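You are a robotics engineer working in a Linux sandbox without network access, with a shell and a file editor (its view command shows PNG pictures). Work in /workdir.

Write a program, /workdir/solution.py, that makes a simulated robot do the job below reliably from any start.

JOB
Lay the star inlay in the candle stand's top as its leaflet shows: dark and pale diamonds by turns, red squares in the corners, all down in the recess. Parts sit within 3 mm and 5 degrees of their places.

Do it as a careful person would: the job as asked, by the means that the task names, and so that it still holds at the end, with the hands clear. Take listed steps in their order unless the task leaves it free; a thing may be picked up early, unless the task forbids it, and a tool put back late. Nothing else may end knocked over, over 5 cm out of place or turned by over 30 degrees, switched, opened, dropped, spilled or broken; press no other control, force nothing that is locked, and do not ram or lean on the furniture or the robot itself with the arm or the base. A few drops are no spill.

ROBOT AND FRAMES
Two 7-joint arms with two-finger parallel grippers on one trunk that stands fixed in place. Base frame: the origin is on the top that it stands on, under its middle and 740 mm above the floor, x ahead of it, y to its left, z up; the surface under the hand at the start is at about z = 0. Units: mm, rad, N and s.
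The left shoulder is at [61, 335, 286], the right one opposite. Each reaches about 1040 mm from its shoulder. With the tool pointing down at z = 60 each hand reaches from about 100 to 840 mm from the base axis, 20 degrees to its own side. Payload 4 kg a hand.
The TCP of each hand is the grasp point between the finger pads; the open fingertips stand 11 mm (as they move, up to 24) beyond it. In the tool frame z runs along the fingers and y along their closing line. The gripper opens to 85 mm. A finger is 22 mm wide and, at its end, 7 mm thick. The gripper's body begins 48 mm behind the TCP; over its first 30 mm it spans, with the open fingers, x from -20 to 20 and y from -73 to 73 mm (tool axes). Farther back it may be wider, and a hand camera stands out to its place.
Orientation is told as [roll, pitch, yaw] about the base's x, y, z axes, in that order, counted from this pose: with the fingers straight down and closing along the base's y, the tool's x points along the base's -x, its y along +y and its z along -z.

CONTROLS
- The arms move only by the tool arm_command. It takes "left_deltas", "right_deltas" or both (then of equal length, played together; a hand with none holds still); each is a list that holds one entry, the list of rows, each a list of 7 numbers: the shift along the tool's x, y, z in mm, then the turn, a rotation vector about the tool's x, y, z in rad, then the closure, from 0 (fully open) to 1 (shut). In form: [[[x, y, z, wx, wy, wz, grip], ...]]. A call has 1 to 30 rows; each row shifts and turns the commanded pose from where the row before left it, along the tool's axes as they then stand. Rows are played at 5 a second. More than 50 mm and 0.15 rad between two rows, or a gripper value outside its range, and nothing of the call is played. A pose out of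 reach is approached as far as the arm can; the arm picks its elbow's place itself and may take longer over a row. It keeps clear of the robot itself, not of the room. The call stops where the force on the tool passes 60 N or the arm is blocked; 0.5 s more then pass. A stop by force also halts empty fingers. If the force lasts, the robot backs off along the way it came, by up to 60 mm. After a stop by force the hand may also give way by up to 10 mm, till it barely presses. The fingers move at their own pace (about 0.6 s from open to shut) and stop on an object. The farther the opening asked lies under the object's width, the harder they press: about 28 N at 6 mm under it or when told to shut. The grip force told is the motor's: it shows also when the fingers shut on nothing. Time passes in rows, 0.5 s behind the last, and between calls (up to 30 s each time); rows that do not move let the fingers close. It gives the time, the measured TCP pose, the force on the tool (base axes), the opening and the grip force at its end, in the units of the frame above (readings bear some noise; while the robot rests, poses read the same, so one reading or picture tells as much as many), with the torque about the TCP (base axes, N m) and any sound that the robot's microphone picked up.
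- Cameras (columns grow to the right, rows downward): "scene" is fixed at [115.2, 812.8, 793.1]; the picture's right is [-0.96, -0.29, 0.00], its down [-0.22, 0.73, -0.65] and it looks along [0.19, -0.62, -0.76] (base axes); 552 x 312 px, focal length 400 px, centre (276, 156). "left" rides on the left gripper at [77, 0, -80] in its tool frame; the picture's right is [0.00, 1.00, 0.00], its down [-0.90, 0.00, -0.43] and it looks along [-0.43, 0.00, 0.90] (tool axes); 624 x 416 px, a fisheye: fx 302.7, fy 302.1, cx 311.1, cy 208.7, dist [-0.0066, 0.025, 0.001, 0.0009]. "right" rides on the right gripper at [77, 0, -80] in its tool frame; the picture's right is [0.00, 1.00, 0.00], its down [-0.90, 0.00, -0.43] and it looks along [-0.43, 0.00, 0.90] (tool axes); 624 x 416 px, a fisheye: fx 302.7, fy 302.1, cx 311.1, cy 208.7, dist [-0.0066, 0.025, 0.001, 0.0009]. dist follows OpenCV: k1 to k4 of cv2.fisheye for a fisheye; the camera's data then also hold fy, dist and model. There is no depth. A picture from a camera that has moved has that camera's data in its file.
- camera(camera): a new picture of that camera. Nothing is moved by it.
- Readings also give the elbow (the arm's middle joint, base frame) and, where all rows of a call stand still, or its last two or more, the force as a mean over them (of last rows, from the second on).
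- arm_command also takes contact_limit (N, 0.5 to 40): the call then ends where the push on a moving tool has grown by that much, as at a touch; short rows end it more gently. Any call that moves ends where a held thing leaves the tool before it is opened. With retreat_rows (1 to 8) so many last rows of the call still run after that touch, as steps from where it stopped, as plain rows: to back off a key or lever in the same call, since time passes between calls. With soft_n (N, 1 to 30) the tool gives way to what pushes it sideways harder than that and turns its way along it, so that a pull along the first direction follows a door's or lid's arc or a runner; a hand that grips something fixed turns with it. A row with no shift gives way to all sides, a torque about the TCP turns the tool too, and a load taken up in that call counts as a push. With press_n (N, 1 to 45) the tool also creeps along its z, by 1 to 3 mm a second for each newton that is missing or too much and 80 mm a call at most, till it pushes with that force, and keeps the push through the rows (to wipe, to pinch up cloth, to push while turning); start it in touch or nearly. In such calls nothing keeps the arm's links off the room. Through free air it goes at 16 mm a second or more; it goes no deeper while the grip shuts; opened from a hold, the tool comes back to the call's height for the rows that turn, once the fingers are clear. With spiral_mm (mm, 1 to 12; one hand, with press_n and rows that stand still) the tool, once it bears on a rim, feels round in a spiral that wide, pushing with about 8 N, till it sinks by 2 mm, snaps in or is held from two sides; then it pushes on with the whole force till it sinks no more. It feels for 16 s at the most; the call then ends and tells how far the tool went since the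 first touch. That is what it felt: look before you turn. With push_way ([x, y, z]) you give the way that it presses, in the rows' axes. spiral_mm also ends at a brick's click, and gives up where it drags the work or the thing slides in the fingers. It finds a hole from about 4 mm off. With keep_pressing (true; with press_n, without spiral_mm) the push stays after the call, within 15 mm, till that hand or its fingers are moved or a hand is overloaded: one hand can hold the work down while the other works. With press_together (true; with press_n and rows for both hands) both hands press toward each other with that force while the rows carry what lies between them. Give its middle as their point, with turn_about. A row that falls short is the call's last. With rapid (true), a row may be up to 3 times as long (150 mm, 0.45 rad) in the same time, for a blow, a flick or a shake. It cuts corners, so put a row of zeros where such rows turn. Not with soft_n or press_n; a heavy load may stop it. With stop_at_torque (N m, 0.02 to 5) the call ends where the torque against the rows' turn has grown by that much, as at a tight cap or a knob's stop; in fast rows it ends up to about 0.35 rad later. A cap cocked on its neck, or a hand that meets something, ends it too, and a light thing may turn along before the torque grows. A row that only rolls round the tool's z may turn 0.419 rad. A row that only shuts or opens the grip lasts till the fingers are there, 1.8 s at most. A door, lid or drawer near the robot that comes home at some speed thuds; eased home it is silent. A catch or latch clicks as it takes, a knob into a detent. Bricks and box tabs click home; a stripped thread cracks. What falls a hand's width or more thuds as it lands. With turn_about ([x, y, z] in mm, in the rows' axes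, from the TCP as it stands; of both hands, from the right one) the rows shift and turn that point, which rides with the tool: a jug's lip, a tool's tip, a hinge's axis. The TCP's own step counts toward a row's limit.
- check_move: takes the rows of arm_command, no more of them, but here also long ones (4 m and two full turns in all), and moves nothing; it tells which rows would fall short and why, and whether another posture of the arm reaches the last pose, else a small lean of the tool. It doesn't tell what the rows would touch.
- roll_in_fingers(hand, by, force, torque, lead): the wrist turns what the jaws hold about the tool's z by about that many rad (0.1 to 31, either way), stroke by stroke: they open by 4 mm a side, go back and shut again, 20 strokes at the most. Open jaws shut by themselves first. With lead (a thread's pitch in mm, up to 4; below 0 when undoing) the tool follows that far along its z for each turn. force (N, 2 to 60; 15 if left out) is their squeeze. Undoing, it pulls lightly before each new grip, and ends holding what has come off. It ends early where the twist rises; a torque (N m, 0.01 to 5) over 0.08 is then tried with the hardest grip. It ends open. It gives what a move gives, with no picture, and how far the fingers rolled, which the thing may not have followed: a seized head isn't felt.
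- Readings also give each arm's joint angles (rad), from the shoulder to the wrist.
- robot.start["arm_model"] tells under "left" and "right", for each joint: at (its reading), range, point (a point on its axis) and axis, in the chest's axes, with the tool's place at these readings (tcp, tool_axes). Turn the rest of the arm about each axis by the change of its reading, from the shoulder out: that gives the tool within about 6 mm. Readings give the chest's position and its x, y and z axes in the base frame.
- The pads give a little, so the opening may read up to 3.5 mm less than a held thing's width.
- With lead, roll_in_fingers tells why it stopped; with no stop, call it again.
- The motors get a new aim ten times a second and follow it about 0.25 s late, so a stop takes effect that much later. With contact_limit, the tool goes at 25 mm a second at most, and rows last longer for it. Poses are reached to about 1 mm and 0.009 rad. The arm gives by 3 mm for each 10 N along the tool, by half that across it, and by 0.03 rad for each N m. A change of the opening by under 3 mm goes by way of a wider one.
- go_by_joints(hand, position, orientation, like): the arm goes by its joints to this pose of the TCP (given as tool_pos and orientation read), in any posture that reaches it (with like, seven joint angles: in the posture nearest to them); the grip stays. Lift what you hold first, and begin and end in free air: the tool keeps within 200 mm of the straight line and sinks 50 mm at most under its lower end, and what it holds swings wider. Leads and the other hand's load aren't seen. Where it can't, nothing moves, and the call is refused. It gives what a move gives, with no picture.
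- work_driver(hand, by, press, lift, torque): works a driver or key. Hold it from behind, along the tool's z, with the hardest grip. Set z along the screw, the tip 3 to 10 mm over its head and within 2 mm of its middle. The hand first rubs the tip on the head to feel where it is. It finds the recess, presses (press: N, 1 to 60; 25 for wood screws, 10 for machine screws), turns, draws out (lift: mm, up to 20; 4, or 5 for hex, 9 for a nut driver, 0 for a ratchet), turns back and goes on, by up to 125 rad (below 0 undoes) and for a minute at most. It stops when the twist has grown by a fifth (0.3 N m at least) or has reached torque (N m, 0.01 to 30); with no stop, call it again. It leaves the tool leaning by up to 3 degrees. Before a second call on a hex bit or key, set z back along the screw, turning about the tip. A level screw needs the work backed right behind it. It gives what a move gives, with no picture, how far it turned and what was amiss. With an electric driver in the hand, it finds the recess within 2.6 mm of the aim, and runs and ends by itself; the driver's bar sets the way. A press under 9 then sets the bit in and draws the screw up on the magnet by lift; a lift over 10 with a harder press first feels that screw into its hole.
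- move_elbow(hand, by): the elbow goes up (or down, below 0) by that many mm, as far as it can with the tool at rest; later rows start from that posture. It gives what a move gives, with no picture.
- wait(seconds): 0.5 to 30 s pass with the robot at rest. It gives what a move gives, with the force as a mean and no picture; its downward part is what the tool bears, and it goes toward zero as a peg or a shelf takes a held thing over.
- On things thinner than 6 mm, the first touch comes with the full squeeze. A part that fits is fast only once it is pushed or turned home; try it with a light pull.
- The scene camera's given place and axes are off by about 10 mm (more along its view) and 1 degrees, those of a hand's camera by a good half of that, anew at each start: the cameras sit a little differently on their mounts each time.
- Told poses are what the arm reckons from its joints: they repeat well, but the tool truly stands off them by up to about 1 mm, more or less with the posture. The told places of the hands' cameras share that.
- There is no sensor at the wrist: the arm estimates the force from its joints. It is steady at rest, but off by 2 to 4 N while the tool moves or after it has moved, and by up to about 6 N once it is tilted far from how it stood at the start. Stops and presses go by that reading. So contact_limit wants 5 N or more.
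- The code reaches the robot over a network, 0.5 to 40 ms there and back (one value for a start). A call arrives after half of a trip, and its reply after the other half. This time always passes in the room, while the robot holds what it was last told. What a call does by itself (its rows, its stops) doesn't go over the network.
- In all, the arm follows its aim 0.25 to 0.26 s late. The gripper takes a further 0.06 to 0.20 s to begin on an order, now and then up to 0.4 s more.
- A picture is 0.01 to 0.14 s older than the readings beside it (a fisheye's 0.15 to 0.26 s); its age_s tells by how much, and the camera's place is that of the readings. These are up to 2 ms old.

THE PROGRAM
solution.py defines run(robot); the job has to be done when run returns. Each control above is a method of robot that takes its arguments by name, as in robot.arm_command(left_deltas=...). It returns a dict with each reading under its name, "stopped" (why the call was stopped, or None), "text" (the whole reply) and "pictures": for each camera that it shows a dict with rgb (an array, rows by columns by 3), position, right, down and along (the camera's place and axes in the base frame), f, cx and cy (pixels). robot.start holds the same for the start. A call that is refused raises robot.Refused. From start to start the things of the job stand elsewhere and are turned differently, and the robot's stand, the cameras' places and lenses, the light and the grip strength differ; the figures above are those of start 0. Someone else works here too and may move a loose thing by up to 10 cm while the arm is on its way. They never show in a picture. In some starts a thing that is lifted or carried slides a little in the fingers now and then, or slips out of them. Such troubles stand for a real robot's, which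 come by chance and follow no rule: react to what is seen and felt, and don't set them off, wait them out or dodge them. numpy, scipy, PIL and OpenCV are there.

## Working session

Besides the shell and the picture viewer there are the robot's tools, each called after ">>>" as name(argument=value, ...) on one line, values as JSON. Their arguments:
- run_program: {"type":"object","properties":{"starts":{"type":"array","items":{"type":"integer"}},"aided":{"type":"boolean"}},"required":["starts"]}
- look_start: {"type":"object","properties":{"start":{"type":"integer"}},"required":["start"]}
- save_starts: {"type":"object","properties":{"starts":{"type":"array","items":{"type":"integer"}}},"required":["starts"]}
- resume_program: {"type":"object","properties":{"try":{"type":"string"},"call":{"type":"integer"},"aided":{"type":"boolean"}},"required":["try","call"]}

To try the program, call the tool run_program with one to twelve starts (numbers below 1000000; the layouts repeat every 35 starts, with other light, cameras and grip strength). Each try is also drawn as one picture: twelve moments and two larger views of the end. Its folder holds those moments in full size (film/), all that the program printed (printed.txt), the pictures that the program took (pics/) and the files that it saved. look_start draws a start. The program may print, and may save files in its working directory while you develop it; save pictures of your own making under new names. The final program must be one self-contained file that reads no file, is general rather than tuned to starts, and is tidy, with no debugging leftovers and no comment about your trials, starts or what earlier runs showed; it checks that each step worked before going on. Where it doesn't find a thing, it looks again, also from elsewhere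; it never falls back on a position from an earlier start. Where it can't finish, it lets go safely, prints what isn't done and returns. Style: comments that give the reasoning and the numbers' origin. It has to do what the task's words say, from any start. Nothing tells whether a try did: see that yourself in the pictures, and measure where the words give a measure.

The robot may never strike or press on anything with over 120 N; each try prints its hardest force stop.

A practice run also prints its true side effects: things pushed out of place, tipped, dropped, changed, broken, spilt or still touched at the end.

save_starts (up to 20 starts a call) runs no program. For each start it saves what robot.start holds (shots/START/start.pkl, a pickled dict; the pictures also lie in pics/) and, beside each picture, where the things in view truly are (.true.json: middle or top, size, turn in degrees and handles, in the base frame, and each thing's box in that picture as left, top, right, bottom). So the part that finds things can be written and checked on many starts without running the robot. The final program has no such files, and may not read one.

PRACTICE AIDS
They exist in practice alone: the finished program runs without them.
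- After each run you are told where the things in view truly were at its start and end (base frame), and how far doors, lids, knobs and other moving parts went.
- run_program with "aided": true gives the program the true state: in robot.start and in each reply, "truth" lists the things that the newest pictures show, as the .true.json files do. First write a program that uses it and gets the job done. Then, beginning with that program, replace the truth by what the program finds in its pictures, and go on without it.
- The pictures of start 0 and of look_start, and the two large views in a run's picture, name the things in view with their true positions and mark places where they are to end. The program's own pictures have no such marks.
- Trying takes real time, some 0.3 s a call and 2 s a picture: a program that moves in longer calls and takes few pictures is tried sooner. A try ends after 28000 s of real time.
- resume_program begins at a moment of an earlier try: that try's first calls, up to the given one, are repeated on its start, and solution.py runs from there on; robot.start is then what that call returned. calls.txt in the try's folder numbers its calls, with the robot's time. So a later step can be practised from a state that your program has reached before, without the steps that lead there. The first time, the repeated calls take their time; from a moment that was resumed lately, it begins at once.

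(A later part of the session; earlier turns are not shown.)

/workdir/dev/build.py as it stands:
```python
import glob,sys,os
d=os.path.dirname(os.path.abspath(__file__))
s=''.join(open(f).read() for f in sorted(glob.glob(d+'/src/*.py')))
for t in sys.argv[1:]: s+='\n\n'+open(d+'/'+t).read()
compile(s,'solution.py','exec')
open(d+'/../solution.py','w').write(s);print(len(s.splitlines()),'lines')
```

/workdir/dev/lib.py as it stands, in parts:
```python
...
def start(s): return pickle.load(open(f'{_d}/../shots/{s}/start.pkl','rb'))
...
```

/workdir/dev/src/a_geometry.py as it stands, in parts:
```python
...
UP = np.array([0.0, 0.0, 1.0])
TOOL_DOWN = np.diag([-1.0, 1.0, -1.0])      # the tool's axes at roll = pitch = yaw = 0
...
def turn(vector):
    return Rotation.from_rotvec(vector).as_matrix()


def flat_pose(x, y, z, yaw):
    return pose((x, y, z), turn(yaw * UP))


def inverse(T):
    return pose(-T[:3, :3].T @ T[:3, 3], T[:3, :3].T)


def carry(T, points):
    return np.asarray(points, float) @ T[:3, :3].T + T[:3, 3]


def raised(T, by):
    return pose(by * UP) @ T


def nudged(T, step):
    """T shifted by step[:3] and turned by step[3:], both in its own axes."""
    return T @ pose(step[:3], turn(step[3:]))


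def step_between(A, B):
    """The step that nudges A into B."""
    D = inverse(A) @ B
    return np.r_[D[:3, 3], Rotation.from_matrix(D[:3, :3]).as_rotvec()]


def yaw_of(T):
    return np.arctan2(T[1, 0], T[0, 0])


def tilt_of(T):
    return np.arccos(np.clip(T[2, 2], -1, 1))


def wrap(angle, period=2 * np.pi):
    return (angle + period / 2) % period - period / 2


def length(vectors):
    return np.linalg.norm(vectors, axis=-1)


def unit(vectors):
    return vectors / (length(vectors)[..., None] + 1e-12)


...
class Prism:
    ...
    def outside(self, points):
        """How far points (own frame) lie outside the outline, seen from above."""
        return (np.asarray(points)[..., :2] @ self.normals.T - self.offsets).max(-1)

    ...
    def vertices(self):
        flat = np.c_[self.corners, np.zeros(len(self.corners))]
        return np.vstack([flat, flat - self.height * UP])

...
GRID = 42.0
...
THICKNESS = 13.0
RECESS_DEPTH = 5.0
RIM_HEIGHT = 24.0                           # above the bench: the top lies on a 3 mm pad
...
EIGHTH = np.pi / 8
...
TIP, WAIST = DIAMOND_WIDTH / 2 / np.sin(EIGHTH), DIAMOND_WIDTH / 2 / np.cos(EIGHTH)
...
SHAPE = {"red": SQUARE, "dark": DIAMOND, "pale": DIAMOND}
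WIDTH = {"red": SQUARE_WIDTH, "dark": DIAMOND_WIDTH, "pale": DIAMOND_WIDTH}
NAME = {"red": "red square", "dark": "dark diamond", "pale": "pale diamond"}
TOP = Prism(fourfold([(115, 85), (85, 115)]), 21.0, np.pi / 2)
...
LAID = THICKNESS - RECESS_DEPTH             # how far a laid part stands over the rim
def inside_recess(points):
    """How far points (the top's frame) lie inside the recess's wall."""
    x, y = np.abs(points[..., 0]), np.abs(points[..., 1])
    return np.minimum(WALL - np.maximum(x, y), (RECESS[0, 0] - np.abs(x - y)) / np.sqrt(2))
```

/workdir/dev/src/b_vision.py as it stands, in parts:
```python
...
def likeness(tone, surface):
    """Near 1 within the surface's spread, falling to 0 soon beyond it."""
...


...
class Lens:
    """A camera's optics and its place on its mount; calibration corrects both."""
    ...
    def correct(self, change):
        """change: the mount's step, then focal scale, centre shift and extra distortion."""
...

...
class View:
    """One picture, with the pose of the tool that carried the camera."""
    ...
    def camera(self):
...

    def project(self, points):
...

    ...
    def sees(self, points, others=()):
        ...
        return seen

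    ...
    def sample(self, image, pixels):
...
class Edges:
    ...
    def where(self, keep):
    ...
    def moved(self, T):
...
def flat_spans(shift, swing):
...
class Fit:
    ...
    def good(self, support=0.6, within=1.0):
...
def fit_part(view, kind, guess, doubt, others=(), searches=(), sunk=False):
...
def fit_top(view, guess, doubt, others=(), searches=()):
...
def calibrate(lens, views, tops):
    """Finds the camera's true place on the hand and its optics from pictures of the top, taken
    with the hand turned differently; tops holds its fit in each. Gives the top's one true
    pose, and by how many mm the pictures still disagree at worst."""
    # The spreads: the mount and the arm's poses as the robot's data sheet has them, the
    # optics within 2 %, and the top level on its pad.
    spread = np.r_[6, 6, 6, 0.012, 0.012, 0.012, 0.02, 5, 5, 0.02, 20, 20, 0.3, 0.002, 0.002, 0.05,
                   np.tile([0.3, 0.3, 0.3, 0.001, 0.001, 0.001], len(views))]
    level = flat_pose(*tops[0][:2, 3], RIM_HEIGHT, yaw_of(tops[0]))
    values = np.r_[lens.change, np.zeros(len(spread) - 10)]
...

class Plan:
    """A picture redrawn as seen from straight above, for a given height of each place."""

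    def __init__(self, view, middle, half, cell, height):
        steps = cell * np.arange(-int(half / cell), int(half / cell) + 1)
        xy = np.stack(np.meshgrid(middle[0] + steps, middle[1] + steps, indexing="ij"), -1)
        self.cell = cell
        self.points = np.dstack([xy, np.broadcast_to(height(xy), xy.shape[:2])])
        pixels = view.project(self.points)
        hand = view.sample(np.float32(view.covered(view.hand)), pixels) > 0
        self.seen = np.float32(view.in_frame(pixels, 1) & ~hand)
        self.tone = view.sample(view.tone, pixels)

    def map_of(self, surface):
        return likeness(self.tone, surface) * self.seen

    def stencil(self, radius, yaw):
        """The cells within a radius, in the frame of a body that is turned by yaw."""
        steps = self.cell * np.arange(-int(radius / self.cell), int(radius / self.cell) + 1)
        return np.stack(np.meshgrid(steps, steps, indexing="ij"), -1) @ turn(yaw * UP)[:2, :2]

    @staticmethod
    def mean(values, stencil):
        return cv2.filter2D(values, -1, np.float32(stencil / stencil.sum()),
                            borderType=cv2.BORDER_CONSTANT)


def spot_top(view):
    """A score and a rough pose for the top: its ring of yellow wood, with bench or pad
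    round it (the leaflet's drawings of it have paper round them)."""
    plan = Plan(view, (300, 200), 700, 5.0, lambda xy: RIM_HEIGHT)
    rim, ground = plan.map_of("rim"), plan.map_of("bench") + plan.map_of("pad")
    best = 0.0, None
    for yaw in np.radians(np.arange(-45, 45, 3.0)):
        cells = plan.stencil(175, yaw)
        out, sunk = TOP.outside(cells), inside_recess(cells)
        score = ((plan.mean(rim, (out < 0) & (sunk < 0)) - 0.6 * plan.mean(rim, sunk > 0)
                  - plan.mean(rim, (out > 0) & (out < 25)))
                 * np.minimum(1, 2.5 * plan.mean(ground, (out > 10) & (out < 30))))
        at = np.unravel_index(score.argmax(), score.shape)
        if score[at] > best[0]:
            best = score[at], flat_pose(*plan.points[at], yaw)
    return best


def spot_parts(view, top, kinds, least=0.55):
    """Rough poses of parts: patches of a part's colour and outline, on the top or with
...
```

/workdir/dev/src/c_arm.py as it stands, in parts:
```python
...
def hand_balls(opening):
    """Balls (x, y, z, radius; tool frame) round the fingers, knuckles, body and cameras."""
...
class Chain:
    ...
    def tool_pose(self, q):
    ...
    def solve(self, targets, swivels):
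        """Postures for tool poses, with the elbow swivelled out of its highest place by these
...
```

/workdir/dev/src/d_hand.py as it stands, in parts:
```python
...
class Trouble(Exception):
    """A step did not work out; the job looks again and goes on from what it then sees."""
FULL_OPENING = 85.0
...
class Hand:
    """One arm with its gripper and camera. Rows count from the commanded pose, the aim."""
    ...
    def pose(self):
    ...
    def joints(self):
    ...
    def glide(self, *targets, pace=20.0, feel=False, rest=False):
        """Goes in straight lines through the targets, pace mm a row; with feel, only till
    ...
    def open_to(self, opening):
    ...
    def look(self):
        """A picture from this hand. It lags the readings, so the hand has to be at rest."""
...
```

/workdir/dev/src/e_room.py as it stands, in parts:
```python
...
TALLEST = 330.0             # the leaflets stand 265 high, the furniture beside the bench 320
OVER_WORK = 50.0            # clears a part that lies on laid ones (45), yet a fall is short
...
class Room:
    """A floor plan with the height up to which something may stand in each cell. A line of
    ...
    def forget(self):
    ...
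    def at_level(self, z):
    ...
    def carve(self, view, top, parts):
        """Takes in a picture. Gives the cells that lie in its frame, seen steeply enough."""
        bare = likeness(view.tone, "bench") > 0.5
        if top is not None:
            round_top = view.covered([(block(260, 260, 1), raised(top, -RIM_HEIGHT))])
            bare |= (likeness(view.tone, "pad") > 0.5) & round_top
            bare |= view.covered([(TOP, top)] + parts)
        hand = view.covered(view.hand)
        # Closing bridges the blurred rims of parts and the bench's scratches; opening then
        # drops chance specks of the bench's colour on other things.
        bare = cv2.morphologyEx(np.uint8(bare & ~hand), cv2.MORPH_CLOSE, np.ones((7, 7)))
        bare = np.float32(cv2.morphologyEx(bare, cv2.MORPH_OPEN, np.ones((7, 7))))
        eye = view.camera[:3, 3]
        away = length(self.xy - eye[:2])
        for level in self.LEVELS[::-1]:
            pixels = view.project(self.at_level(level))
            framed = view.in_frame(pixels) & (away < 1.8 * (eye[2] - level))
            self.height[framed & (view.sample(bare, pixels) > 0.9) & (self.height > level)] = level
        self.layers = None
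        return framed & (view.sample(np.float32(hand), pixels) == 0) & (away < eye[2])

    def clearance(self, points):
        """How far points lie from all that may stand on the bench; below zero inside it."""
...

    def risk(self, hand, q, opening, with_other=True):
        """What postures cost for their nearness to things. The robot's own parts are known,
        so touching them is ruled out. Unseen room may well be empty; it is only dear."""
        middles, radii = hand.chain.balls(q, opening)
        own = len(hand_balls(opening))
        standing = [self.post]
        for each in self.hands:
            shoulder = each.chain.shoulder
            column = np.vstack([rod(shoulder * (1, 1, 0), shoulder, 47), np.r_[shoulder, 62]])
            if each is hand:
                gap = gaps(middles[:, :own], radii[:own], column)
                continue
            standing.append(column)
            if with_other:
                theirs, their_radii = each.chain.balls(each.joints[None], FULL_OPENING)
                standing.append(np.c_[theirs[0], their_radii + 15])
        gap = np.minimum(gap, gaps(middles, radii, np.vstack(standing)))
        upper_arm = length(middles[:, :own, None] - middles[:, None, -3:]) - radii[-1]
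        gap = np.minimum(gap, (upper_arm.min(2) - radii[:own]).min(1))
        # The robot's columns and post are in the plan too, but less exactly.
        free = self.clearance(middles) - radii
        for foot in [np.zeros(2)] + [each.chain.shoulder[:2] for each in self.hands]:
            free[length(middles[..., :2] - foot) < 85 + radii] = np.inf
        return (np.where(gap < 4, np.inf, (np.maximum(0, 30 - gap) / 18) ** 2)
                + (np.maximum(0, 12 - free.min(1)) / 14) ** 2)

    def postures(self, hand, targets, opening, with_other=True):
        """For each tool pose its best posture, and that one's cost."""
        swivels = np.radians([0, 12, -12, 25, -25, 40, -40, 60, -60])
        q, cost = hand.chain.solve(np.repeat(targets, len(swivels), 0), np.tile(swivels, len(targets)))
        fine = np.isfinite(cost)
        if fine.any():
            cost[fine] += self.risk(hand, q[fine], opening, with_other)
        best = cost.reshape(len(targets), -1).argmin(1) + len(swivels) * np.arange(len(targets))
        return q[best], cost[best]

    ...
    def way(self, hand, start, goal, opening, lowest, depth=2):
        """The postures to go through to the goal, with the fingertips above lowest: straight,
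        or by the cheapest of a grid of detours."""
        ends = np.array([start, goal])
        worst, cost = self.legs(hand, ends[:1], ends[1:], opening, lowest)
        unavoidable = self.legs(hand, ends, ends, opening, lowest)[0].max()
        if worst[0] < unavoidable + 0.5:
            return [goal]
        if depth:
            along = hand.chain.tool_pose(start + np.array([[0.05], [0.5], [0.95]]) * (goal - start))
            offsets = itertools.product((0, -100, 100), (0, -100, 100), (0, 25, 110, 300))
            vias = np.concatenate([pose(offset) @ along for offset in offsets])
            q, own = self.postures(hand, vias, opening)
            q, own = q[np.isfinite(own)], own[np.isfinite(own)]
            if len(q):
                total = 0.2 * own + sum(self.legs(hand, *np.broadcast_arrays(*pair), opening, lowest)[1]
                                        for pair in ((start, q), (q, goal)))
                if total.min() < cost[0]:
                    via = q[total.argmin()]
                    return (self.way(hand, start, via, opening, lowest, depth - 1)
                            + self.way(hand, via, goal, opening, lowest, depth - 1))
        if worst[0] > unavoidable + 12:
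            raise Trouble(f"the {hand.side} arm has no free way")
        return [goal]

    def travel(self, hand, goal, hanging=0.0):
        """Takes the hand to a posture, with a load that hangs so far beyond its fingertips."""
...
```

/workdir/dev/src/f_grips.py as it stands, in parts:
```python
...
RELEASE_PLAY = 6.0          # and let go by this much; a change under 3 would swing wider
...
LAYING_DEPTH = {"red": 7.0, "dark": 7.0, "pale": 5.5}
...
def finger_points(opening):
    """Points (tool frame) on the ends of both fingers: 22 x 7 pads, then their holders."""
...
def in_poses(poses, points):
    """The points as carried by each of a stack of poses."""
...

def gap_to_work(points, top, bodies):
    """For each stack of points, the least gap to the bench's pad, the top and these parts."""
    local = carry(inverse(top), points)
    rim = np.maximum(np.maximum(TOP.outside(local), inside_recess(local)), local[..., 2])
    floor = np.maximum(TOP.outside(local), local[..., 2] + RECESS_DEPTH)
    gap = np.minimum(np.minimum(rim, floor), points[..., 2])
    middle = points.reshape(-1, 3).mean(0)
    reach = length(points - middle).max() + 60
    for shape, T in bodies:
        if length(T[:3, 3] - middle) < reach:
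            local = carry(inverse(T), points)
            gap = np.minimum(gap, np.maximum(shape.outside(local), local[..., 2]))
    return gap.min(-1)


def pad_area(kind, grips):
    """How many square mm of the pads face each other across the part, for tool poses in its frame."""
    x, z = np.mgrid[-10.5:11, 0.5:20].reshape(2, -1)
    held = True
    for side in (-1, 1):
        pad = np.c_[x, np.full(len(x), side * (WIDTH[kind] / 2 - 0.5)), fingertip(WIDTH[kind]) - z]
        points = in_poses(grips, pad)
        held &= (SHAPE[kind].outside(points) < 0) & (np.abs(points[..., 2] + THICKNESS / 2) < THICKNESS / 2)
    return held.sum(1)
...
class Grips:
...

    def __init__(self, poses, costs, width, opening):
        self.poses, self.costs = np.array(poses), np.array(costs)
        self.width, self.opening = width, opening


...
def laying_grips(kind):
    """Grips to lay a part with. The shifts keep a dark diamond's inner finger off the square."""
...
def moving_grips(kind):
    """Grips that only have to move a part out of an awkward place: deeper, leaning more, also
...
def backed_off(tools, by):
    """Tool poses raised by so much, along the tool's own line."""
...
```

```bash
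cd /workdir; python3 - <<'E'
s=open('dev/src/f_grips.py').read()
s=s.replace('''def gap_to_work(points, top, bodies):
    """For each stack of points, the least gap to the bench's pad, the top and these parts."""''','''def gap_to_work(points, top, bodies):
    """How far points are from the bench, the top and these parts, at the least."""''')
s=s.replace('''    return gap.min(-1)


def finger_gap(tools, openings, top, bodies):
    """The fingers' least gap to the work at these tool poses, over these openings."""
    points = np.vstack([finger_points(opening) for opening in openings])
    return gap_to_work(in_poses(tools, points), top, bodies)
''','''    return gap


def hand_gap(tools, openings, top, bodies):
    """The hand's least gap to the work at these tool poses, over these openings."""
    fingers = np.vstack([finger_points(opening) for opening in openings])
    balls = hand_balls(max(openings))
    balls = balls[balls[:, 2] < -50]
    return np.minimum(gap_to_work(in_poses(tools, fingers), top, bodies).min(1),
                      (gap_to_work(in_poses(tools, balls[:, :3]), top, bodies) - balls[:, 3]).min(1) - 4)
''')
open('dev/src/f_grips.py','w').write(s)
E
cat > dev/src/g_work.py <<'E'


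# --------------------------------------------------------------------------------------
# What is known of the top and the parts
# --------------------------------------------------------------------------------------

def slot_poses(angle, radius, yaw):
    return [flat_pose(0, 0, 0, angle + k * np.pi / 2) @ flat_pose(radius, 0, LAID, yaw) for k in range(4)]


# The leaflet's steps in their order, as places in the top's frame. Seen from above, the dark
# diamonds point 22.5 degrees counter-clockwise from the top's axes, the pale ones 67.5.
SLOTS = ([("red", T) for T in slot_poses(np.pi / 4, GRID * (1 + np.sqrt(0.5)), np.pi / 4)]
         + [("dark", T) for T in slot_poses(EIGHTH, GRID * np.cos(EIGHTH), 0)]
         + [("pale", T) for T in slot_poses(3 * EIGHTH, GRID * np.cos(EIGHTH), 0)])

# The job allows 3 mm and 5 degrees; what is left is for the error in seeing.
IN_PLACE = 2.4
IN_LINE = np.radians(3.5)


def alike(T, kind):
    """The poses in which a part looks the same as at T."""
    return [T @ flat_pose(0, 0, 0, yaw) for yaw in np.arange(0, 6.2, SHAPE[kind].period)]


def nearest_alike(T, kind, to):
    return max(alike(T, kind), key=lambda each: each[:3, 0] @ to[:3, 0])


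def sits_in(slot, T):
    """Whether a part at T (the top's frame) lies in this slot, down on the recess's floor."""
    kind, place = SLOTS[slot]
    miss = step_between(place, nearest_alike(T, kind, place))
    return (length(miss[:2]) < IN_PLACE and abs(miss[5]) < IN_LINE
            and np.abs(carry(T, SHAPE[kind].vertices()[:4])[:, 2] - LAID).max() < 2.5)


class Part:
    """A loose part. doubt is that of its place; misses counts the tries that it has cost."""

    def __init__(self, kind, T, doubt):
        self.kind, self.T, self.doubt, self.misses = kind, T, doubt, 0


class Work:
    """The top's pose, the loose parts (base frame) and the laid ones (the top's frame)."""

    def __init__(self):
        self.top, self.loose, self.laid = None, [], {}

    def bodies(self, but=None):
        return ([(SHAPE[part.kind], part.T) for part in self.loose if part is not but]
                + [(SHAPE[SLOTS[slot][0]], self.top @ T) for slot, T in self.laid.items() if slot != but])

    def missing(self, kinds=SHAPE):
        known = [part.kind for part in self.loose] + [SLOTS[slot][0] for slot in self.laid]
        return [kind for kind in kinds if known.count(kind) < 4]

    def on_top(self, T, margin=0.0):
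        return TOP.outside(carry(inverse(self.top), T[:3, 3])) < margin

    def find_top(self, view, others=()):
        """Looks for the top anywhere in the picture. True if it is found."""
        score, T = spot_top(view)
        if score < 0.12:
            return False
        # The star looks the same after a quarter turn, but the laid parts keep their numbers.
        if self.top is not None:
            T = nearest_alike(T, "red", self.top)
        before, self.top = self.top, T
        for _ in range(2):
            fit = fit_top(view, self.top, (20, 20, 8, 0.02, 0.02, 0.1), self.bodies() + list(others),
                          [flat_spans(12, 0.12), flat_spans(3, 0.03)])
            self.top = fit.T
        if not fit.good(0.5, 4.0) or fit.count < 30:
            self.top = before
            return False
        return True

    def track_top(self, view, others=()):
        """Measures the top anew near where it was. True if it is seen there."""
        for searches in ([flat_spans(2, 0.01)], [flat_spans(12, 0.1), flat_spans(3, 0.02)]):
            level = flat_pose(*self.top[:2, 3], RIM_HEIGHT, yaw_of(self.top))
            fit = fit_top(view, level, (5, 5, 1.0, 0.003, 0.003, 0.05), self.bodies() + list(others), searches)
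            if fit.good(0.6) and fit.count >= 24:
                self.top = fit.T
                return True
        return False

    def track_laid(self, view, others=()):
        """Measures the laid parts anew, as each newcomer may nudge its neighbours."""
        for slot, T in self.laid.items():
            fit = fit_part(view, SLOTS[slot][0], self.top @ T, (0.4, 0.4, 0.02, 1e-3, 1e-3, 0.012),
                           self.bodies(but=slot) + list(others), sunk=True)
            if fit.good(0.6):
                self.laid[slot] = inverse(self.top) @ fit.T

    def measure(self, view, kind, guess, but=None, reach=5.0):
        """Fits a loose part near a guess: flat on the bench, else in any way it may have fallen."""
        others = self.bodies(but) + [(TOP, raised(self.top, -RECESS_DEPTH))]
        searches = [flat_spans(reach, 0.15), flat_spans(2, 0.04)]
        flat = lambda z: flat_pose(*guess[:2, 3], z, yaw_of(guess))
        if not self.on_top(guess):
            fit = fit_part(view, kind, flat(THICKNESS), (8, 8, 1.5, 0.004, 0.004, 0.2), others, searches)
            if fit.good(0.7, 3.0) or not self.on_top(guess, 45):
                return fit
        eye, fits = view.camera[:3, 3], []
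        for z in RIM_HEIGHT + np.array([-4, LAID, THICKNESS, LAID + THICKNESS]):
            T = flat(z)
            T[:3, 3] = eye + (guess[:3, 3] - eye) * (eye[2] - z) / (eye[2] - guess[2, 3])
            for lean in (0.01, 0.2):
                fits.append(fit_part(view, kind, T, (8, 8, 3, lean, lean, 0.2), (), searches, sunk=True))
        return max(fits, key=lambda fit: fit.count * fit.support)

    def notice(self, view):
        """Brings the list of loose parts up to date with a picture."""
        for part in list(self.loose):
            # A part is gone from where its own colour would have to show, but doesn't.
            middle = carry(part.T, np.vstack([np.zeros(3), 0.35 * SHAPE[part.kind].vertices()[:4]]))
            near = length(part.T[:2, 3] - view.camera[:2, 3]) < view.camera[2, 3]
            if near and view.sees(middle).all():
                tone = view.sample(view.tone, view.project(middle)[:, None])[:, 0]
                bare = sum(likeness(tone, ground) for ground in ("bench", "pad", "rim"))
                if likeness(tone, part.kind).max() < 0.3 and bare.min() > 0.5:
                    self.loose.remove(part)
        for kind, guess in spot_parts(view, self.top, SHAPE):
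            if any(SLOTS[slot][0] == kind and length((self.top @ T - guess)[:2, 3]) < 9
                   for slot, T in self.laid.items()):
                continue
            same = [part for part in self.loose if part.kind == kind and length((part.T - guess)[:2, 3]) < 24]
            fit = self.measure(view, kind, guess, same[0] if same else None)
            doubt = fit.spread[:2].max()
            if not fit.good(0.6, 3.0):
                continue
            if not same:
                self.loose.append(Part(kind, fit.T, doubt))
            elif doubt < same[0].doubt or length((fit.T - same[0].T)[:2, 3]) > 8:
                same[0].T, same[0].doubt = nearest_alike(fit.T, kind, same[0].T), doubt

    def seat(self, slot):
        """Where in its slot a part is to go (the top's frame). The cells leave 0.6 mm between
        parts, less than the arm can be sure of. So squares go right into their corners and
        dark diamonds a little outward, which about doubles the play round the pale ones;
        those go into the middle of the gap that is seen between their neighbours."""
        kind, place = SLOTS[slot]
        outward, wanted = {"red": (0.8, 0.2), "dark": (1.3, 0.35), "pale": (0.0, 1.6)}[kind]
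        place = pose(outward * unit(place[:3, 3] * (1, 1, 0))) @ place
        outline = SHAPE[kind].outline(2, 0.15)[0]

        def misses(step):
            points = carry(place @ flat_pose(*step[:2], 0, step[2] / 30), outline)
            # A pale diamond falls past the wall unguided, so it keeps a bit farther from that.
            gap = inside_recess(points) - 0.25 * (kind == "pale")
            for other, T in self.laid.items():
                gap = np.minimum(gap, SHAPE[SLOTS[other][0]].outside(carry(inverse(T), points)))
            return np.r_[np.maximum(0, wanted - gap), 0.2 * step]

        step = optimize.least_squares(misses, np.zeros(3)).x
        return place @ flat_pose(*step[:2], 0, step[2] / 30)
E
cat > dev/src/h_job.py <<'E'


# --------------------------------------------------------------------------------------
# The job
# --------------------------------------------------------------------------------------

HIGH = TALLEST + 60         # a TCP height that clears everything, seen or not
HOVER = 55.0                # from a grip on the bench up to where the load clears the work
DETOUR = 6.0                # what it costs to put a part down elsewhere and grip it anew


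def tool_axes(yaw, tilt=0.0):
    return turn(yaw * UP) @ TOOL_DOWN @ turn((0, tilt, 0))


def bearing(hand, point):
    return np.arctan2(*(point[:2] - hand.chain.shoulder[:2])[::-1])


class Plan:
    """Which part to grip how, with the posture over it; slot is None if it is only moved."""

    def __init__(self, cost, part, grips, number, posture, slot=None):
        self.cost, self.part, self.grips, self.posture, self.slot = cost, part, grips, posture, slot
        self.grip = grips.poses[number]


class Job:
    def __init__(self, robot):
        self.robot = robot
        self.hands = [Hand(robot, side) for side in ("left", "right")]
        self.room, self.work = Room(self.hands), Work()
        self.hand = self.hands[0]
        self.laying = {kind: laying_grips(kind) for kind in SHAPE}
        self.moving = {kind: moving_grips(kind) for kind in SHAPE}
        self.held = None                    # the part in the fingers; its T is in the tool's frame
        self.chance = np.random.default_rng(0)

    # ---- Looking round ----

    def rough_top(self):
        """Roughly where the top is, from the first pictures; straight ahead if they don't show it."""
        pictures = self.robot.start["pictures"]
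        views = [View(pictures[hand.side], hand.lens, hand.opening) for hand in self.hands]
        views.append(View(pictures["scene"], Lens(pictures["scene"], np.eye(4))))
        score, T = max((spot_top(view) for view in views), key=lambda spotted: spotted[0])
        return T[:3, 3] if score > 0.12 else np.array([320.0, 0, RIM_HEIGHT])

    def choose_hand(self, place):
        """One hand reaches all that lies round the top: the nearer. The other makes room."""
        for hand in self.hands:
            hand.glide(raised(hand.aim, max(HIGH - hand.aim[2, 3], 0)), pace=40)
        self.hand, idle = sorted(self.hands, key=lambda hand: length(hand.chain.shoulder - place))
        outward = np.radians(50) * np.sign(idle.chain.shoulder[1])
        aside = idle.chain.shoulder * (1, 1, 0) + turn(outward * UP) @ (260, 0, HIGH + 20)
        yaws = np.arange(0, 6.2, np.pi / 6)
        self.reach_any(idle, np.array([pose(aside, tool_axes(yaw)) for yaw in yaws]))

    def reach_any(self, hand, targets, costs=0.0, limit=8.0):
        """Goes to the handiest of these tool poses. False if none is safe."""
        q, cost = self.room.postures(hand, targets, hand.opening)
        total = np.where(cost < limit, cost + costs + np.abs(q - hand.joints).max(1) / 3, np.inf)
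        for best in np.argsort(total)[:3]:
            if np.isfinite(total[best]):
                try:
                    self.room.travel(hand, q[best], THICKNESS * (self.held is not None))
                    return True
                except Trouble:
                    continue
        return False

    def look_at(self, point, distances, yaws, tilts):
        """A picture with the point in its middle, from as early a choice of distance, yaw and
        tilt as is handy; None if there is no safe pose for it."""
        mount, targets, costs = self.hand.lens.mount, [], []
        for (i, distance), yaw, (k, tilt) in itertools.product(enumerate(distances), yaws, enumerate(tilts)):
            axes = tool_axes(yaw, tilt)
            targets.append(pose(point - axes @ (mount[:3, 3] + distance * mount[:3, 2]), axes))
            costs.append(0.7 * i + 0.5 * k)
        if self.reach_any(self.hand, np.array(targets), np.array(costs), limit=2.5):
            return self.hand.look()
        return None

    def roam(self, middle, spread, count):
        """Gives pictures from above, each of the place most worth a look: near the middle, and
        not yet seen bare. What was in view but hidden is looked at again, from elsewhere."""
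        worth = np.exp(-(length(self.room.xy - middle[:2]) / spread) ** 2 / 2)
        worth *= self.room.xy[..., 0] > -100            # the bench ends behind the robot's feet
        for _ in range(count):
            blurred = cv2.GaussianBlur(worth, (0, 0), 90 / Room.CELL)
            point = np.r_[self.room.xy[np.unravel_index(blurred.argmax(), blurred.shape)], 0]
            yaws = self.chance.uniform(0, 1) + np.arange(0, 6.2, np.pi / 4)
            view = self.look_at(point, (330, 420, 520), yaws, (-0.44, 0.0, 0.3))
            if view is None:
                worth[length(self.room.xy - point[:2]) < 130] *= 0.1
                continue
            yield view
            framed, bare = self.room.carve(view, self.work.top, self.work.bodies())
            worth[framed] *= np.where(bare, 0.03, 0.25)[framed]

    def find_top(self, near):
        """Looks from above till the top is seen; gives the pictures taken."""
        views = []
        for view in self.roam(near, 250, 10):
            views.append(view)
            if self.work.find_top(view):
                return views
        raise Trouble("the candle stand's top is not to be found")

    def calibrate_camera(self):
        """The camera sits some 5 mm off its told place, far more than the job allows. The top's
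        edges, seen with the hand turned five ways, put that right. Gives the pictures taken."""
        hand, work = self.hand, self.work
        views, tops = [], []
        ahead = bearing(hand, work.top[:3, 3]) + np.pi
        turns = np.radians([-120, -60, 0, 60, 120]) * (1 if wrap(yaw_of(hand.aim) - np.pi - ahead) < 0 else -1)
        for number, yaw in enumerate(ahead + turns):
            distances = (165, 210, 270, 350, 460)[number % 2:]
            view = self.look_at(work.top[:3, 3], distances, yaw + np.array([0, 0.25, -0.25]),
                                (0.0, -0.44)[::-1 if number % 2 else 1])
            if view is None:
                continue
            if not work.find_top(view):
                raise Trouble("the top is no longer where it was")
            views.append(view)
            tops.append(work.top)
            self.room.carve(view, work.top, [])
        if len(views) < 3:
            raise Trouble("there is too little room to look at the top")
        top, disagreement = calibrate(hand.lens, views, tops)
        if disagreement > 1.5:
            hand.lens.correct(np.zeros(10))
            raise Trouble("the pictures of the top disagree")
        work.top, hand.calibrated = top, True
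        return views

    def survey(self):
        """Finds the top, calibrates the camera on it and finds the parts round it."""
        work = self.work
        views = self.find_top(self.rough_top() if work.top is None else work.top[:3, 3])
        views += self.calibrate_camera()
        self.room.forget()
        for view in views:
            work.notice(view)
            self.room.carve(view, work.top, work.bodies())
        self.seek(SHAPE, work.top[:3, 3], 300, 8)

    def seek(self, kinds, middle, spread, count):
        """Looks round till all parts of these kinds are accounted for."""
        if self.work.missing(kinds):
            for view in self.roam(middle, spread, count):
                self.work.notice(view)
                if not self.work.missing(kinds):
                    self.room.carve(view, self.work.top, self.work.bodies())
                    break

    def inspect(self):
        """Looks at the top from straight above, and takes any part that isn't seen to sit in
        its slot off the list of laid ones, and any loose one that does onto it."""
        work = self.work
        for _ in range(2):
            view = self.look_at(work.top[:3, 3], (190, 250, 330, 460), np.arange(0, 6.2, np.pi / 6), (-0.44, 0.0))
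            if view is not None and work.track_top(view):
                break
            self.find_top(work.top[:3, 3])
        else:
            raise Trouble("the top can't be measured")
        for slot in list(work.laid):
            self.check_slot(view, slot, work.laid[slot])
        work.notice(view)
        for part, slot in itertools.product(list(work.loose), range(len(SLOTS))):
            T = inverse(work.top) @ part.T
            if part.kind == SLOTS[slot][0] and slot not in work.laid and sits_in(slot, T):
                work.loose.remove(part)
                self.check_slot(view, slot, T)

    def check_slot(self, view, slot, expected):
        """Books the part that is expected in a slot as laid, if the picture shows it so."""
        work, kind = self.work, SLOTS[slot][0]
        work.laid.pop(slot, None)
        others, back = work.bodies(), inverse(work.top)
        flat = work.top @ flat_pose(*expected[:2, 3], LAID, yaw_of(expected))
        down = fit_part(view, kind, flat, (1, 1, 0.02, 1e-3, 1e-3, 0.03), others, [flat_spans(1.5, 0.04)], True)
        free = fit_part(view, kind, down.T, (2, 2, 2, 0.06, 0.06, 0.03), others, sunk=True)
        if down.good(0.5) and sits_in(slot, back @ down.T) and sits_in(slot, back @ free.T):
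            work.laid[slot] = back @ down.T
        return slot in work.laid

    # ---- Choosing ----

    def pick_costs(self, part, grips):
        """For each grip, the posture over the part and what gripping it so costs."""
        work, tools = self.work, part.T @ grips.poses
        gap = np.minimum(hand_gap(tools, (grips.width, grips.opening), work.top, work.bodies(but=part)),
                         hand_gap(tools, (grips.opening,), work.top, [(SHAPE[part.kind], part.T)]) + 2)
        q, cost = np.zeros((len(tools), 7)), np.full(len(tools), np.inf)
        clear = gap > 0.8
        if clear.any():
            q[clear], cost[clear] = self.descent_costs(tools[clear], HOVER, grips.opening)
        # A part that has been missed gets a chance of another grip.
        shuffle = part.misses * self.chance.uniform(0, 2, len(tools))
        return q, cost + grips.costs + np.maximum(0, 3 - gap) / 2 + shuffle

    def descent_costs(self, tools, height, opening):
        """The postures at this height over the tool poses, and the costs of going down from there."""
        low, cost, swivels = self.room.postures(self.hand, tools, opening, with_swivels=True)
        q, above = self.hand.chain.solve(backed_off(tools, height), swivels)
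        fine = np.isfinite(cost + above) & (np.abs(q - low).max(1) < 0.8)
        if fine.any():
            above[fine] += self.room.risk(self.hand, q[fine], opening)
        return q, np.where(fine, np.maximum(cost, above), np.inf)

    def place_costs(self, slot, grips):
        """For each grip, the best of the part's like poses in a slot (the top's frame), the
        posture over that, and its cost."""
        work, kind = self.work, SLOTS[slot][0]
        seats = np.array(alike(work.seat(slot), kind))
        tools = (work.top @ seats[:, None] @ grips).reshape(-1, 4, 4)
        lifted = raised(tools, LAYING_DEPTH[kind] + 1.3 if kind == "pale" else 1.0)
        gap = hand_gap(lifted, (WIDTH[kind], WIDTH[kind] + RELEASE_PLAY), work.top, work.bodies())
        q, cost = np.zeros((len(tools), 7)), np.full(len(tools), np.inf)
        clear = gap > 0.5
        if clear.any():
            q[clear], cost[clear] = self.descent_costs(tools[clear], 40, WIDTH[kind] + RELEASE_PLAY)
        return seats, q.reshape(len(seats), -1, 7), (cost + np.maximum(0, 2 - gap)).reshape(len(seats), -1)

    def plan_laying(self, parts, slots):
        plans = []
        grips = self.laying[parts[0].kind]
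        places = [(slot, *self.place_costs(slot, grips.poses)[1:]) for slot in slots]
        for part in parts:
            q, cost = self.pick_costs(part, grips)
            cost = cost + np.abs(q - self.hand.joints).max(1) / 3
            for slot, place_q, place_cost in places:
                total = (cost + place_cost + np.abs(place_q - q).max(2) / 3).min(0)
                plans.append(Plan(total.min(), part, grips, total.argmin(), q[total.argmin()], slot))
        return plans

    def plan_moving(self, parts):
        plans = []
        for part in parts:
            for grips in self.moving[part.kind]:
                q, cost = self.pick_costs(part, grips)
                cost = cost + np.abs(q - self.hand.joints).max(1) / 3
                plans.append(Plan(cost.min() + DETOUR, part, grips, cost.argmin(), q[cost.argmin()]))
        return plans

    def plan(self, kind, only=None):
        """The cheapest next move toward laying the parts of a kind. Whatever lies loose on the
        top comes first, as it is in the way."""
        work = self.work
        parts = ([only] if only else [part for part in work.loose if work.on_top(part.T)]
                 or [part for part in work.loose if part.kind == kind])
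        if not parts:
            raise Trouble(f"no {NAME[kind]} is to be seen")
        slots = [slot for slot in range(len(SLOTS)) if SLOTS[slot][0] == kind and slot not in work.laid]
        fitting = [part for part in parts if part.kind == kind]
        plans = self.plan_laying(fitting, slots) if fitting else []
        if not plans or min(plan.cost for plan in plans) > DETOUR + 2:
            plans += self.plan_moving(parts)
        best = min(plans, key=lambda plan: plan.cost + 2 * plan.part.misses)
        if best.cost > 60:
            raise Trouble(f"the hand can't get at the {NAME[best.part.kind]}")
        return best

    # ---- Handling ----

    def pick(self, kind):
        """Grips and lifts a part; gives the plan that it followed."""
        hand, work = self.hand, self.work
        plan = self.plan(kind)
        part = plan.part
        for _ in range(4):
            hand.open_to(plan.grips.opening)
            self.room.travel(hand, plan.posture)
            # The part may have been moved meanwhile, and from this close it is seen far better.
            view, before = hand.look(), part.T
            fit = work.measure(view, part.kind, part.T, but=part)
            if fit.good(0.6):
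                part.T, part.doubt = nearest_alike(fit.T, part.kind, before), 0.0
            work.notice(view)
            self.room.carve(view, work.top, work.bodies())
            if part.doubt > 0 and part.T is before:
                if part in work.loose:
                    work.loose.remove(part)
                raise Trouble(f"a {NAME[part.kind]} is no longer where it was")
            tool = part.T @ plan.grip
            miss = step_between(before, part.T)
            others = work.bodies(but=part)
            if (length(miss[:3]) < 12 and length(miss[3:]) < 0.2
                    and hand_gap(tool[None], (plan.grips.width, plan.grips.opening), work.top, others)[0] > 0.5):
                break
            plan = self.plan(kind, only=part)
        else:
            raise Trouble(f"a {NAME[part.kind]} can't be measured")
        part.misses += 1
        part.doubt = np.inf
        above = raised(tool, 15)
        if not (hand.glide(backed_off(above, 12)) and hand.glide(above, tool, pace=3, feel=True)):
            hand.glide(backed_off(above, HOVER - 15))
            raise Trouble(f"the fingers met something on their way to a {NAME[part.kind]}")
        hand.open_to(plan.grips.width - 10)
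        if not -5 < hand.opening - plan.grips.width < plan.grips.opening - plan.grips.width - 8:
            hand.open_to(plan.grips.opening)
            hand.glide(above, backed_off(above, HOVER - 15))
            raise Trouble(f"the fingers missed a {NAME[part.kind]}")
        work.loose.remove(part)
        self.held, self.gripped = part, hand.opening
        part.T = inverse(hand.pose) @ part.T
        hand.glide(above, backed_off(above, HOVER - 15), pace=12)
        self.check_hold()
        return plan

    def check_hold(self):
        """Fingers that have shut further than on the part have lost it."""
        if self.hand.opening < self.gripped - 4:
            kind, self.held = self.held.kind, None
            raise Trouble(f"a {NAME[kind]} slipped out of the fingers")

    def measure_both(self, widely=False):
        """Measures the held part and the work in one picture, so that what is left of the
        camera's and the arm's errors drops out of the way from the one to the other."""
        part, work = self.held, self.work
        view = self.hand.look()
        self.check_hold()
        fit = fit_held(view, part.kind, part.T, widely)
        if not fit.good(0.7) and not widely:
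            fit = fit_held(view, part.kind, part.T, True)
        if not fit.good(0.5):
            raise Trouble(f"the {NAME[part.kind]} can't be made out in the fingers")
        part.T = fit.T
        load = [(SHAPE[part.kind], view.tool @ part.T)]
        if not work.track_top(view, load):
            raise Trouble("the top is no longer where it was")
        work.track_laid(view, load)

    def tool_for(self, place):
        """The tool pose that puts the held part at a pose in the top's frame."""
        return self.work.top @ place @ inverse(self.held.T)

    def settle_at(self, place, within):
        """Brings the held part to a pose in the top's frame. The arm ignores steps under 1 mm
        and lands up to 0.5 mm off, but reads its pose to 0.1 mm; so it comes down anew
        till it has landed well. False if it met something."""
        hand, corners = self.hand, SHAPE[self.held.kind].vertices()[4:]
        wanted = self.tool_for(place)
        aim = wanted
        if not hand.glide(aim, pace=4, rest=True):
            return False
        for attempt in range(8):
            miss = carry(hand.pose @ self.held.T, corners) - carry(wanted @ self.held.T, corners)
            if length(miss[:, :2]).max() < within + 0.02 * attempt:
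                break
            step = 0.5 * step_between(hand.pose, wanted)
            aim = nudged(aim, step)
            if not hand.glide(raised(aim, 3), aim, pace=3.5, rest=True):
                return False
        return True

    def lay(self, slot):
        """Carries the held part to a slot, sets it in and checks that it sits there."""
        hand, work, part = self.hand, self.work, self.held
        kind = part.kind
        seats, q, cost = self.place_costs(slot, inverse(part.T)[None])
        best = (cost[:, 0] + np.abs(q[:, 0] - hand.joints).max(1) / 3).argmin()
        if not np.isfinite(cost[best, 0]):
            raise Trouble(f"the {NAME[kind]} sits badly in the fingers")
        self.room.travel(hand, q[best, 0], THICKNESS - LAYING_DEPTH[kind])
        seat = lambda: nearest_alike(work.seat(slot), kind, seats[best])
        for attempt in range(4):
            self.measure_both(widely=True)
            if self.set_pale(seat) if kind == "pale" else self.set_against_wall(seat):
                break
            hand.glide(raised(hand.aim, 20))
        else:
            raise Trouble(f"the {NAME[kind]} doesn't go in")
        hand.open_to(WIDTH[kind] + RELEASE_PLAY)
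        self.held = None
        above = raised(hand.aim, 12)
        hand.glide(above, backed_off(above, 45), pace=12, rest=True)
        view = hand.look()
        if not (work.track_top(view) and self.check_slot(view, slot, seat())):
            raise Trouble(f"the {NAME[kind]} doesn't sit in its place")
        work.track_laid(view)

    def fingers_clear(self, place):
        openings = self.hand.opening, WIDTH[self.held.kind] + RELEASE_PLAY
        return hand_gap(self.tool_for(place)[None], openings, self.work.top, self.work.bodies())[0]

    def set_against_wall(self, seat):
        """Squares and dark diamonds have open room toward the star's middle. They go down there,
        to 1.2 mm over the floor, and then slide out to their seats."""
        hand = self.hand
        inward = pose(-(2.8 if self.held.kind == "red" else 3.5) * unit(seat()[:3, 3] * (1, 1, 0)))
        if self.fingers_clear(raised(seat(), 1.2)) < 0:
            raise Trouble(f"the {NAME[self.held.kind]} sits badly in the fingers")
        gate, low = (self.tool_for(raised(inward @ seat(), z)) for z in (THICKNESS + 3, 1.2))
        if not (hand.glide(gate, pace=10) and hand.glide(low, pace=2.6, feel=True, rest=True)):
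            return False
        self.measure_both()
        return self.settle_at(raised(seat(), 1.2), 0.4)

    def set_pale(self, seat):
        """A pale diamond is lined up just over its neighbours, and goes straight down between
        them till the fingertips are about to meet them."""
        hand = self.hand
        gate = THICKNESS + 2.5
        if not hand.glide(self.tool_for(raised(seat(), gate)), pace=10, rest=True):
            return False
        self.measure_both()
        if not self.settle_at(raised(seat(), gate), 0.3):
            return False
        lowest = next((z for z in np.arange(1.0, 9.5, 0.25) if self.fingers_clear(raised(seat(), z)) > 0.8), None)
        if lowest is None:
            raise Trouble("the pale diamond sits badly in the fingers")
        before = self.held.T
        if not hand.glide(raised(hand.aim, lowest - gate), pace=1.5, feel=True, rest=True):
            return False
        # Caught on a neighbour, it would pivot in the fingers rather than push back.
        self.measure_both()
        corners = SHAPE["pale"].vertices()[:4]
        return np.abs(carry(self.held.T, corners) - carry(before, corners)).max() < 2.0

    def put_aside(self):
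        """Puts the held part down on a free and handy spot of the bench."""
        hand, work, part = self.hand, self.work, self.held
        spots = self.room.at_level(THICKNESS / 2)[::4, ::4].reshape(-1, 3)
        free = np.minimum(self.room.clearance(spots), TOP.outside(carry(inverse(work.top), spots)) - 10)
        for _, T in work.bodies():
            free = np.minimum(free, length(spots - T[:3, 3]) - TIP)
        away = length(spots[:, :2] - hand.chain.shoulder[:2])
        costs = ((np.maximum(0, 85 - free) / 15) ** 2 + (np.maximum(0, np.abs(away - 420) - 120) / 40) ** 2
                 + length(spots - hand.aim[:3, 3]) / 300 + self.chance.uniform(0, 0.5, len(spots)))
        chosen = [spot for spot in np.argsort(costs)[:30] if free[spot] > TIP + 10]
        ways = list(itertools.product(chosen, np.arange(0, 6.2, np.pi / 6)))
        if not ways:
            raise Trouble("there is no free spot on the bench")
        places = np.array([flat_pose(*spots[spot, :2], THICKNESS, yaw) for spot, yaw in ways])
        tools = places @ inverse(part.T)
        opening = min(hand.opening + 10, FULL_OPENING)
        q, cost = self.descent_costs(tools, HOVER, opening)
        cost += costs[[spot for spot, _ in ways]] + np.abs(q - hand.joints).max(1) / 3
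        cost += 100 * (hand_gap(raised(tools, 3), (opening,), work.top, work.bodies()) < 1)
        best = cost.argmin()
        if cost[best] > 60:
            raise Trouble("there is no handy spot on the bench")
        self.room.travel(hand, q[best], 5.0)
        self.check_hold()
        above = raised(tools[best], 15)
        hand.glide(backed_off(above, 10))
        hand.glide(above, raised(tools[best], 0.5), pace=2, feel=True)
        self.check_hold()
        hand.open_to(opening)
        self.held, part.T, part.misses = None, places[best], part.misses - 0.7
        work.loose.append(part)
        hand.glide(above, backed_off(above, HOVER - 15), rest=True)
        work.notice(hand.look())

    # ---- The whole ----

    def next_kind(self):
        return next((kind for slot, (kind, _) in enumerate(SLOTS) if slot not in self.work.laid), None)

    def rise(self):
        """Straight up, clear of the work."""
        hand = self.hand
        tips = hand.aim[2, 3] + 24 * hand.aim[2, 2]
        if tips < OVER_WORK + THICKNESS:
            above = raised(hand.aim, 12)
            hand.glide(above, backed_off(above, max(OVER_WORK + THICKNESS - tips - 12, 0)), pace=12)

    def recover(self):
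        """After trouble: frees the hand, and looks at everything that may have changed."""
        hand, work = self.hand, self.work
        last = hand.aim[:3, 3]
        self.rise()
        if self.held is not None and hand.opening < self.gripped - 4:
            self.held = None
        self.inspect()
        if self.held is not None:
            self.put_aside()
        self.seek([self.next_kind() or "pale"], last, 200, 3)
        self.seek([self.next_kind() or "pale"], work.top[:3, 3], 400, 12)

    def step(self):
        """Does the next thing that is to be done. True once the star is seen to be whole."""
        if not self.hand.calibrated:
            self.survey()
        elif self.troubled:
            self.recover()
        elif self.next_kind() is None:
            self.inspect()
            if self.next_kind() is None:
                return True
        else:
            plan = self.pick(self.next_kind())
            if plan.slot is None:
                self.put_aside()
            else:
                self.lay(plan.slot)
        return False

    def run(self):
        self.choose_hand(self.rough_top())
        self.troubled, troubles = False, 0
        for _ in range(80):
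            try:
                if self.step():
                    break
                self.troubled = False
            except Trouble as trouble:
                print(f"Looking again: {trouble}.")
                self.troubled, troubles = True, troubles + 1
                if troubles > self.PATIENCE:
                    break
        self.finish()

    PATIENCE = 20

    def finish(self):
        """Lets go of what is still held, lifts the hand clear and tells how far the job got."""
        if self.held is not None:
            try:
                self.put_aside()
            except Trouble:
                self.hand.glide(raised(self.hand.aim, -self.hand.aim[2, 3]), pace=3, feel=True)
                self.hand.open_to(self.hand.opening + 10)
        self.rise()
        open_slots = [NAME[kind] for slot, (kind, _) in enumerate(SLOTS) if slot not in self.work.laid]
        print("Not laid: " + ", ".join(open_slots) + "." if open_slots else "The star is laid.")


def run(robot):
    Job(robot).run()
E
python3 - <<'E'
s=open('/workdir/dev/src/b_vision.py').read()
s=s.replace('class Plan:','class Overhead:').replace('plan = Plan(','plan = Overhead(')
open('/workdir/dev/src/b_vision.py','w').write(s)
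s=open('/workdir/dev/src/e_room.py').read()
s=s.replace('''"""Takes in a picture. Gives the cells that lie in its frame, seen steeply enough."""''','''"""Takes in a picture. Gives the cells that lie in its frame, seen steeply enough to
        tell a part, and those that it shows to be bare or work."""''')
s=s.replace('''            self.height[framed & (view.sample(bare, pixels) > 0.9) & (self.height > level)] = level
        self.layers = None
        return framed & (view.sample(np.float32(hand), pixels) == 0) & (away < eye[2])
''','''            free = framed & (view.sample(bare, pixels) > 0.9)
            self.height[free & (self.height > level)] = level
        self.layers = None
        return framed & (view.sample(np.float32(hand), pixels) == 0) & (away < 0.9 * eye[2]), free
''')
s=s.replace('''    def postures(self, hand, targets, opening, with_other=True):
        """For each tool pose its best posture, and that one's cost."""''','''    def postures(self, hand, targets, opening):
        """For each tool pose its best posture, with that one's cost and swivel."""''')
s=s.replace('''            cost[fine] += self.risk(hand, q[fine], opening, with_other)
        best = cost.reshape(len(targets), -1).argmin(1) + len(swivels) * np.arange(len(targets))
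        return q[best], cost[best]''','''            cost[fine] += self.risk(hand, q[fine], opening)
        choice = cost.reshape(len(targets), -1).argmin(1)
        best = choice + len(swivels) * np.arange(len(targets))
        return q[best], cost[best], swivels[choice]''')
s=s.replace('def risk(self, hand, q, opening, with_other=True):','def risk(self, hand, q, opening):')
s=s.replace('''            standing.append(column)
            if with_other:
                theirs, their_radii = each.chain.balls(each.joints[None], FULL_OPENING)
                standing.append(np.c_[theirs[0], their_radii + 15])
''','''            theirs, their_radii = each.chain.balls(each.joints[None], FULL_OPENING)
            standing += [column, np.c_[theirs[0], their_radii]]
''')
s=s.replace('q, own = self.postures(hand, vias, opening)','q, own, _ = self.postures(hand, vias, opening)')
open('/workdir/dev/src/e_room.py','w').write(s)
s=open('/workdir/dev/src/h_job.py').read()
s=s.replace('q, cost = self.room.postures(hand, targets, hand.opening)','q, cost, _ = self.room.postures(hand, targets, hand.opening)').replace(', opening, with_swivels=True)',', opening)')
open('/workdir/dev/src/h_job.py','w').write(s)
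E
cat > dev/log.py <<'E'
# ---- development logging (not part of the final program) ----
import pickle, time, traceback
np.set_printoptions(suppress=True, linewidth=200, precision=2)
_S = {'job': None, 'views': [], 'n': 0}
def _t():
    j = _S['job']; return max(h.reading['t'] for h in j.hands) if j else 0
def _p(*a): print('%6.1f' % _t(), *a)
def _f(T): return '(%.1f %.1f %.1f y%.1f t%.1f)' % (*T[:3, 3], np.degrees(yaw_of(T)), np.degrees(tilt_of(T)))
def _wrap(cls, name, after=None, before=None):
    f = getattr(cls, name)
    def g(self, *a, **k):
        if before: before(self, *a, **k)
        r = f(self, *a, **k)
        if after: after(self, r, *a, **k)
        return r
    setattr(cls, name, g)
def _look(self, v):
    v.id = len(_S['views']); v.fits = []; v.opening = self.opening; _S['views'].append(v)
    _p('look', v.id, 'tool', _f(v.tool @ pose(axes=TOOL_DOWN)), 'w', self.opening)
_wrap(Hand, 'look', _look)
_wrap(Hand, 'play', lambda s, r, *a, **k: r or _p('STOP', s.reading['stopped'], _f(s.pose @ pose(axes=TOOL_DOWN)), s.reading[s.side + '_force']))
def _hop(s, r, q):
    if np.abs(s.joints - q).max() > 0.2: _p('HOP off', s.joints - q)
_wrap(Hand, 'hop', _hop)
_wrap(Hand, 'follow', None, lambda s, ps: len(ps) > 1 and _p('  via', [s.chain.tool_pose(q)[0][:3, 3].round().tolist() for q in ps]))
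_fp = fit_pose
def fit_pose(view, edges_at, guess, doubt, searches=()):
    r = _fp(view, edges_at, guess, doubt, searches)
    if hasattr(view, 'fits') and r.count:
        e = edges_at(r.T); view.fits.append((e.surface, e.points, e.normals, r.T.copy(), r.support))
    return r
_fh = fit_held
def fit_held(view, kind, held, widely):
    r = _fh(view, kind, held, widely)
    d = r.T @ inverse(held)
    _p('  held moved', (r.T - held)[:3, 3], 'rot', 1e3 * Rotation.from_matrix(d[:3, :3]).as_rotvec(), 'sup %.2f n%d' % (r.support, r.count), 'at', r.T[:3, 3]); return r
_cal = calibrate
def calibrate(lens, views, tops):
    r = _cal(lens, views, tops); _p('calib', lens.change * [1, 1, 1, 1e3, 1e3, 1e3, 1e3, 1, 1, 1e3], _f(r[0]), 'dis %.2f' % r[1]); return r
_wrap(Work, 'find_top', lambda s, r, *a, **k: _p('  find_top', r, s.top is not None and _f(s.top)))
_wrap(Work, 'track_top', lambda s, r, v, *a, **k: _p('  top', r, _f(s.top), 'sup %.2f n%d' % (v.fits[-1][4], len(v.fits[-1][1])) if v.fits else ''))
def _notice(s, r, v):
    k = ''.join(sorted(p.kind[0] for p in s.loose))
    if k != _S.get('k'): _p('  loose', ' '.join('%s(%.0f,%.0f,%.0f)' % (p.kind[0], *p.T[:3, 3]) for p in s.loose))
    _S['k'] = k
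_wrap(Work, 'notice', _notice)
_wrap(Job, 'plan', lambda s, r, *a, **k: _p('PLAN', r.part.kind, _f(r.part.T), 'slot', r.slot, 'cost %.1f' % r.cost, 'tilt %.0f' % np.degrees(np.arcsin(r.grip[2, 0])), 'open %.0f' % r.grips.opening, 'q', r.posture))
_wrap(Job, 'pick', lambda s, r, *a: _p('  picked w', s.hand.opening, s.hand.reading[s.hand.side + '_finger_force']))
def _settle(s, r, place, within):
    m = step_between(s.work.top @ place, s.hand.pose @ s.held.T); _p('  settled', r, m[:3], 'rot', 1e3 * m[3:], 'F', s.hand.reading[s.hand.side + '_force'])
_wrap(Job, 'settle_at', _settle)
def _slot(s, r, view, slot, expected):
    kind, P = SLOTS[slot]; out = []
    for f in view.fits[-2:]:
        m = step_between(P, nearest_alike(inverse(s.work.top) @ f[3], kind, P)); out.append('%s %s s%.2f n%d' % (m[:3], np.degrees(m[3:]).round(1), f[4], len(f[1])))
    e = step_between(P, nearest_alike(expected, kind, P))
    _p('  SLOT', slot, r, 'exp', e[:2], '%.1f' % np.degrees(e[5]), '|', ' | '.join(out))
_wrap(Job, 'check_slot', _slot)
for _n in ('recover', 'put_aside', 'inspect', 'seek'):
    _wrap(Job, _n, None, lambda s, *a, _n=_n: _p(_n.upper()))
def run(robot):
    t0 = time.process_time()
    job = _S['job'] = Job(robot); job.PATIENCE = globals().get('DEV_PATIENCE', 20)
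    try: globals().get('DEV_RUN', Job.run)(job)
    except Exception: traceback.print_exc(file=__import__('sys').stdout)
    vs = [dict(rgb=cv2.imencode('.png', np.uint8(v.rgb))[1], tool=v.tool, opening=v.opening, fits=v.fits, bench=v.bench_tone) for v in _S['views']]
    L = job.hand.lens
    pickle.dump(dict(views=vs, lens=(L.told, L.dist, L.told_mount, L.change), height=np.int16(job.room.height), top=job.work.top, laid=job.work.laid,
                     loose=[(p.kind, p.T) for p in job.work.loose]), open('log.pkl', 'wb'))
    for _ in range(30): print()
    print('END t=%.0f cpu=%.0f laid %d views %d' % (_t(), time.process_time() - t0, len(job.work.laid), len(vs)))
E
cat > dev/x_survey.py <<'E'
def DEV_RUN(job):
    job.choose_hand(job.rough_top()); job.survey()
E
python3 dev/build.py log.py x_survey.py
```

```text
1845 lines
```

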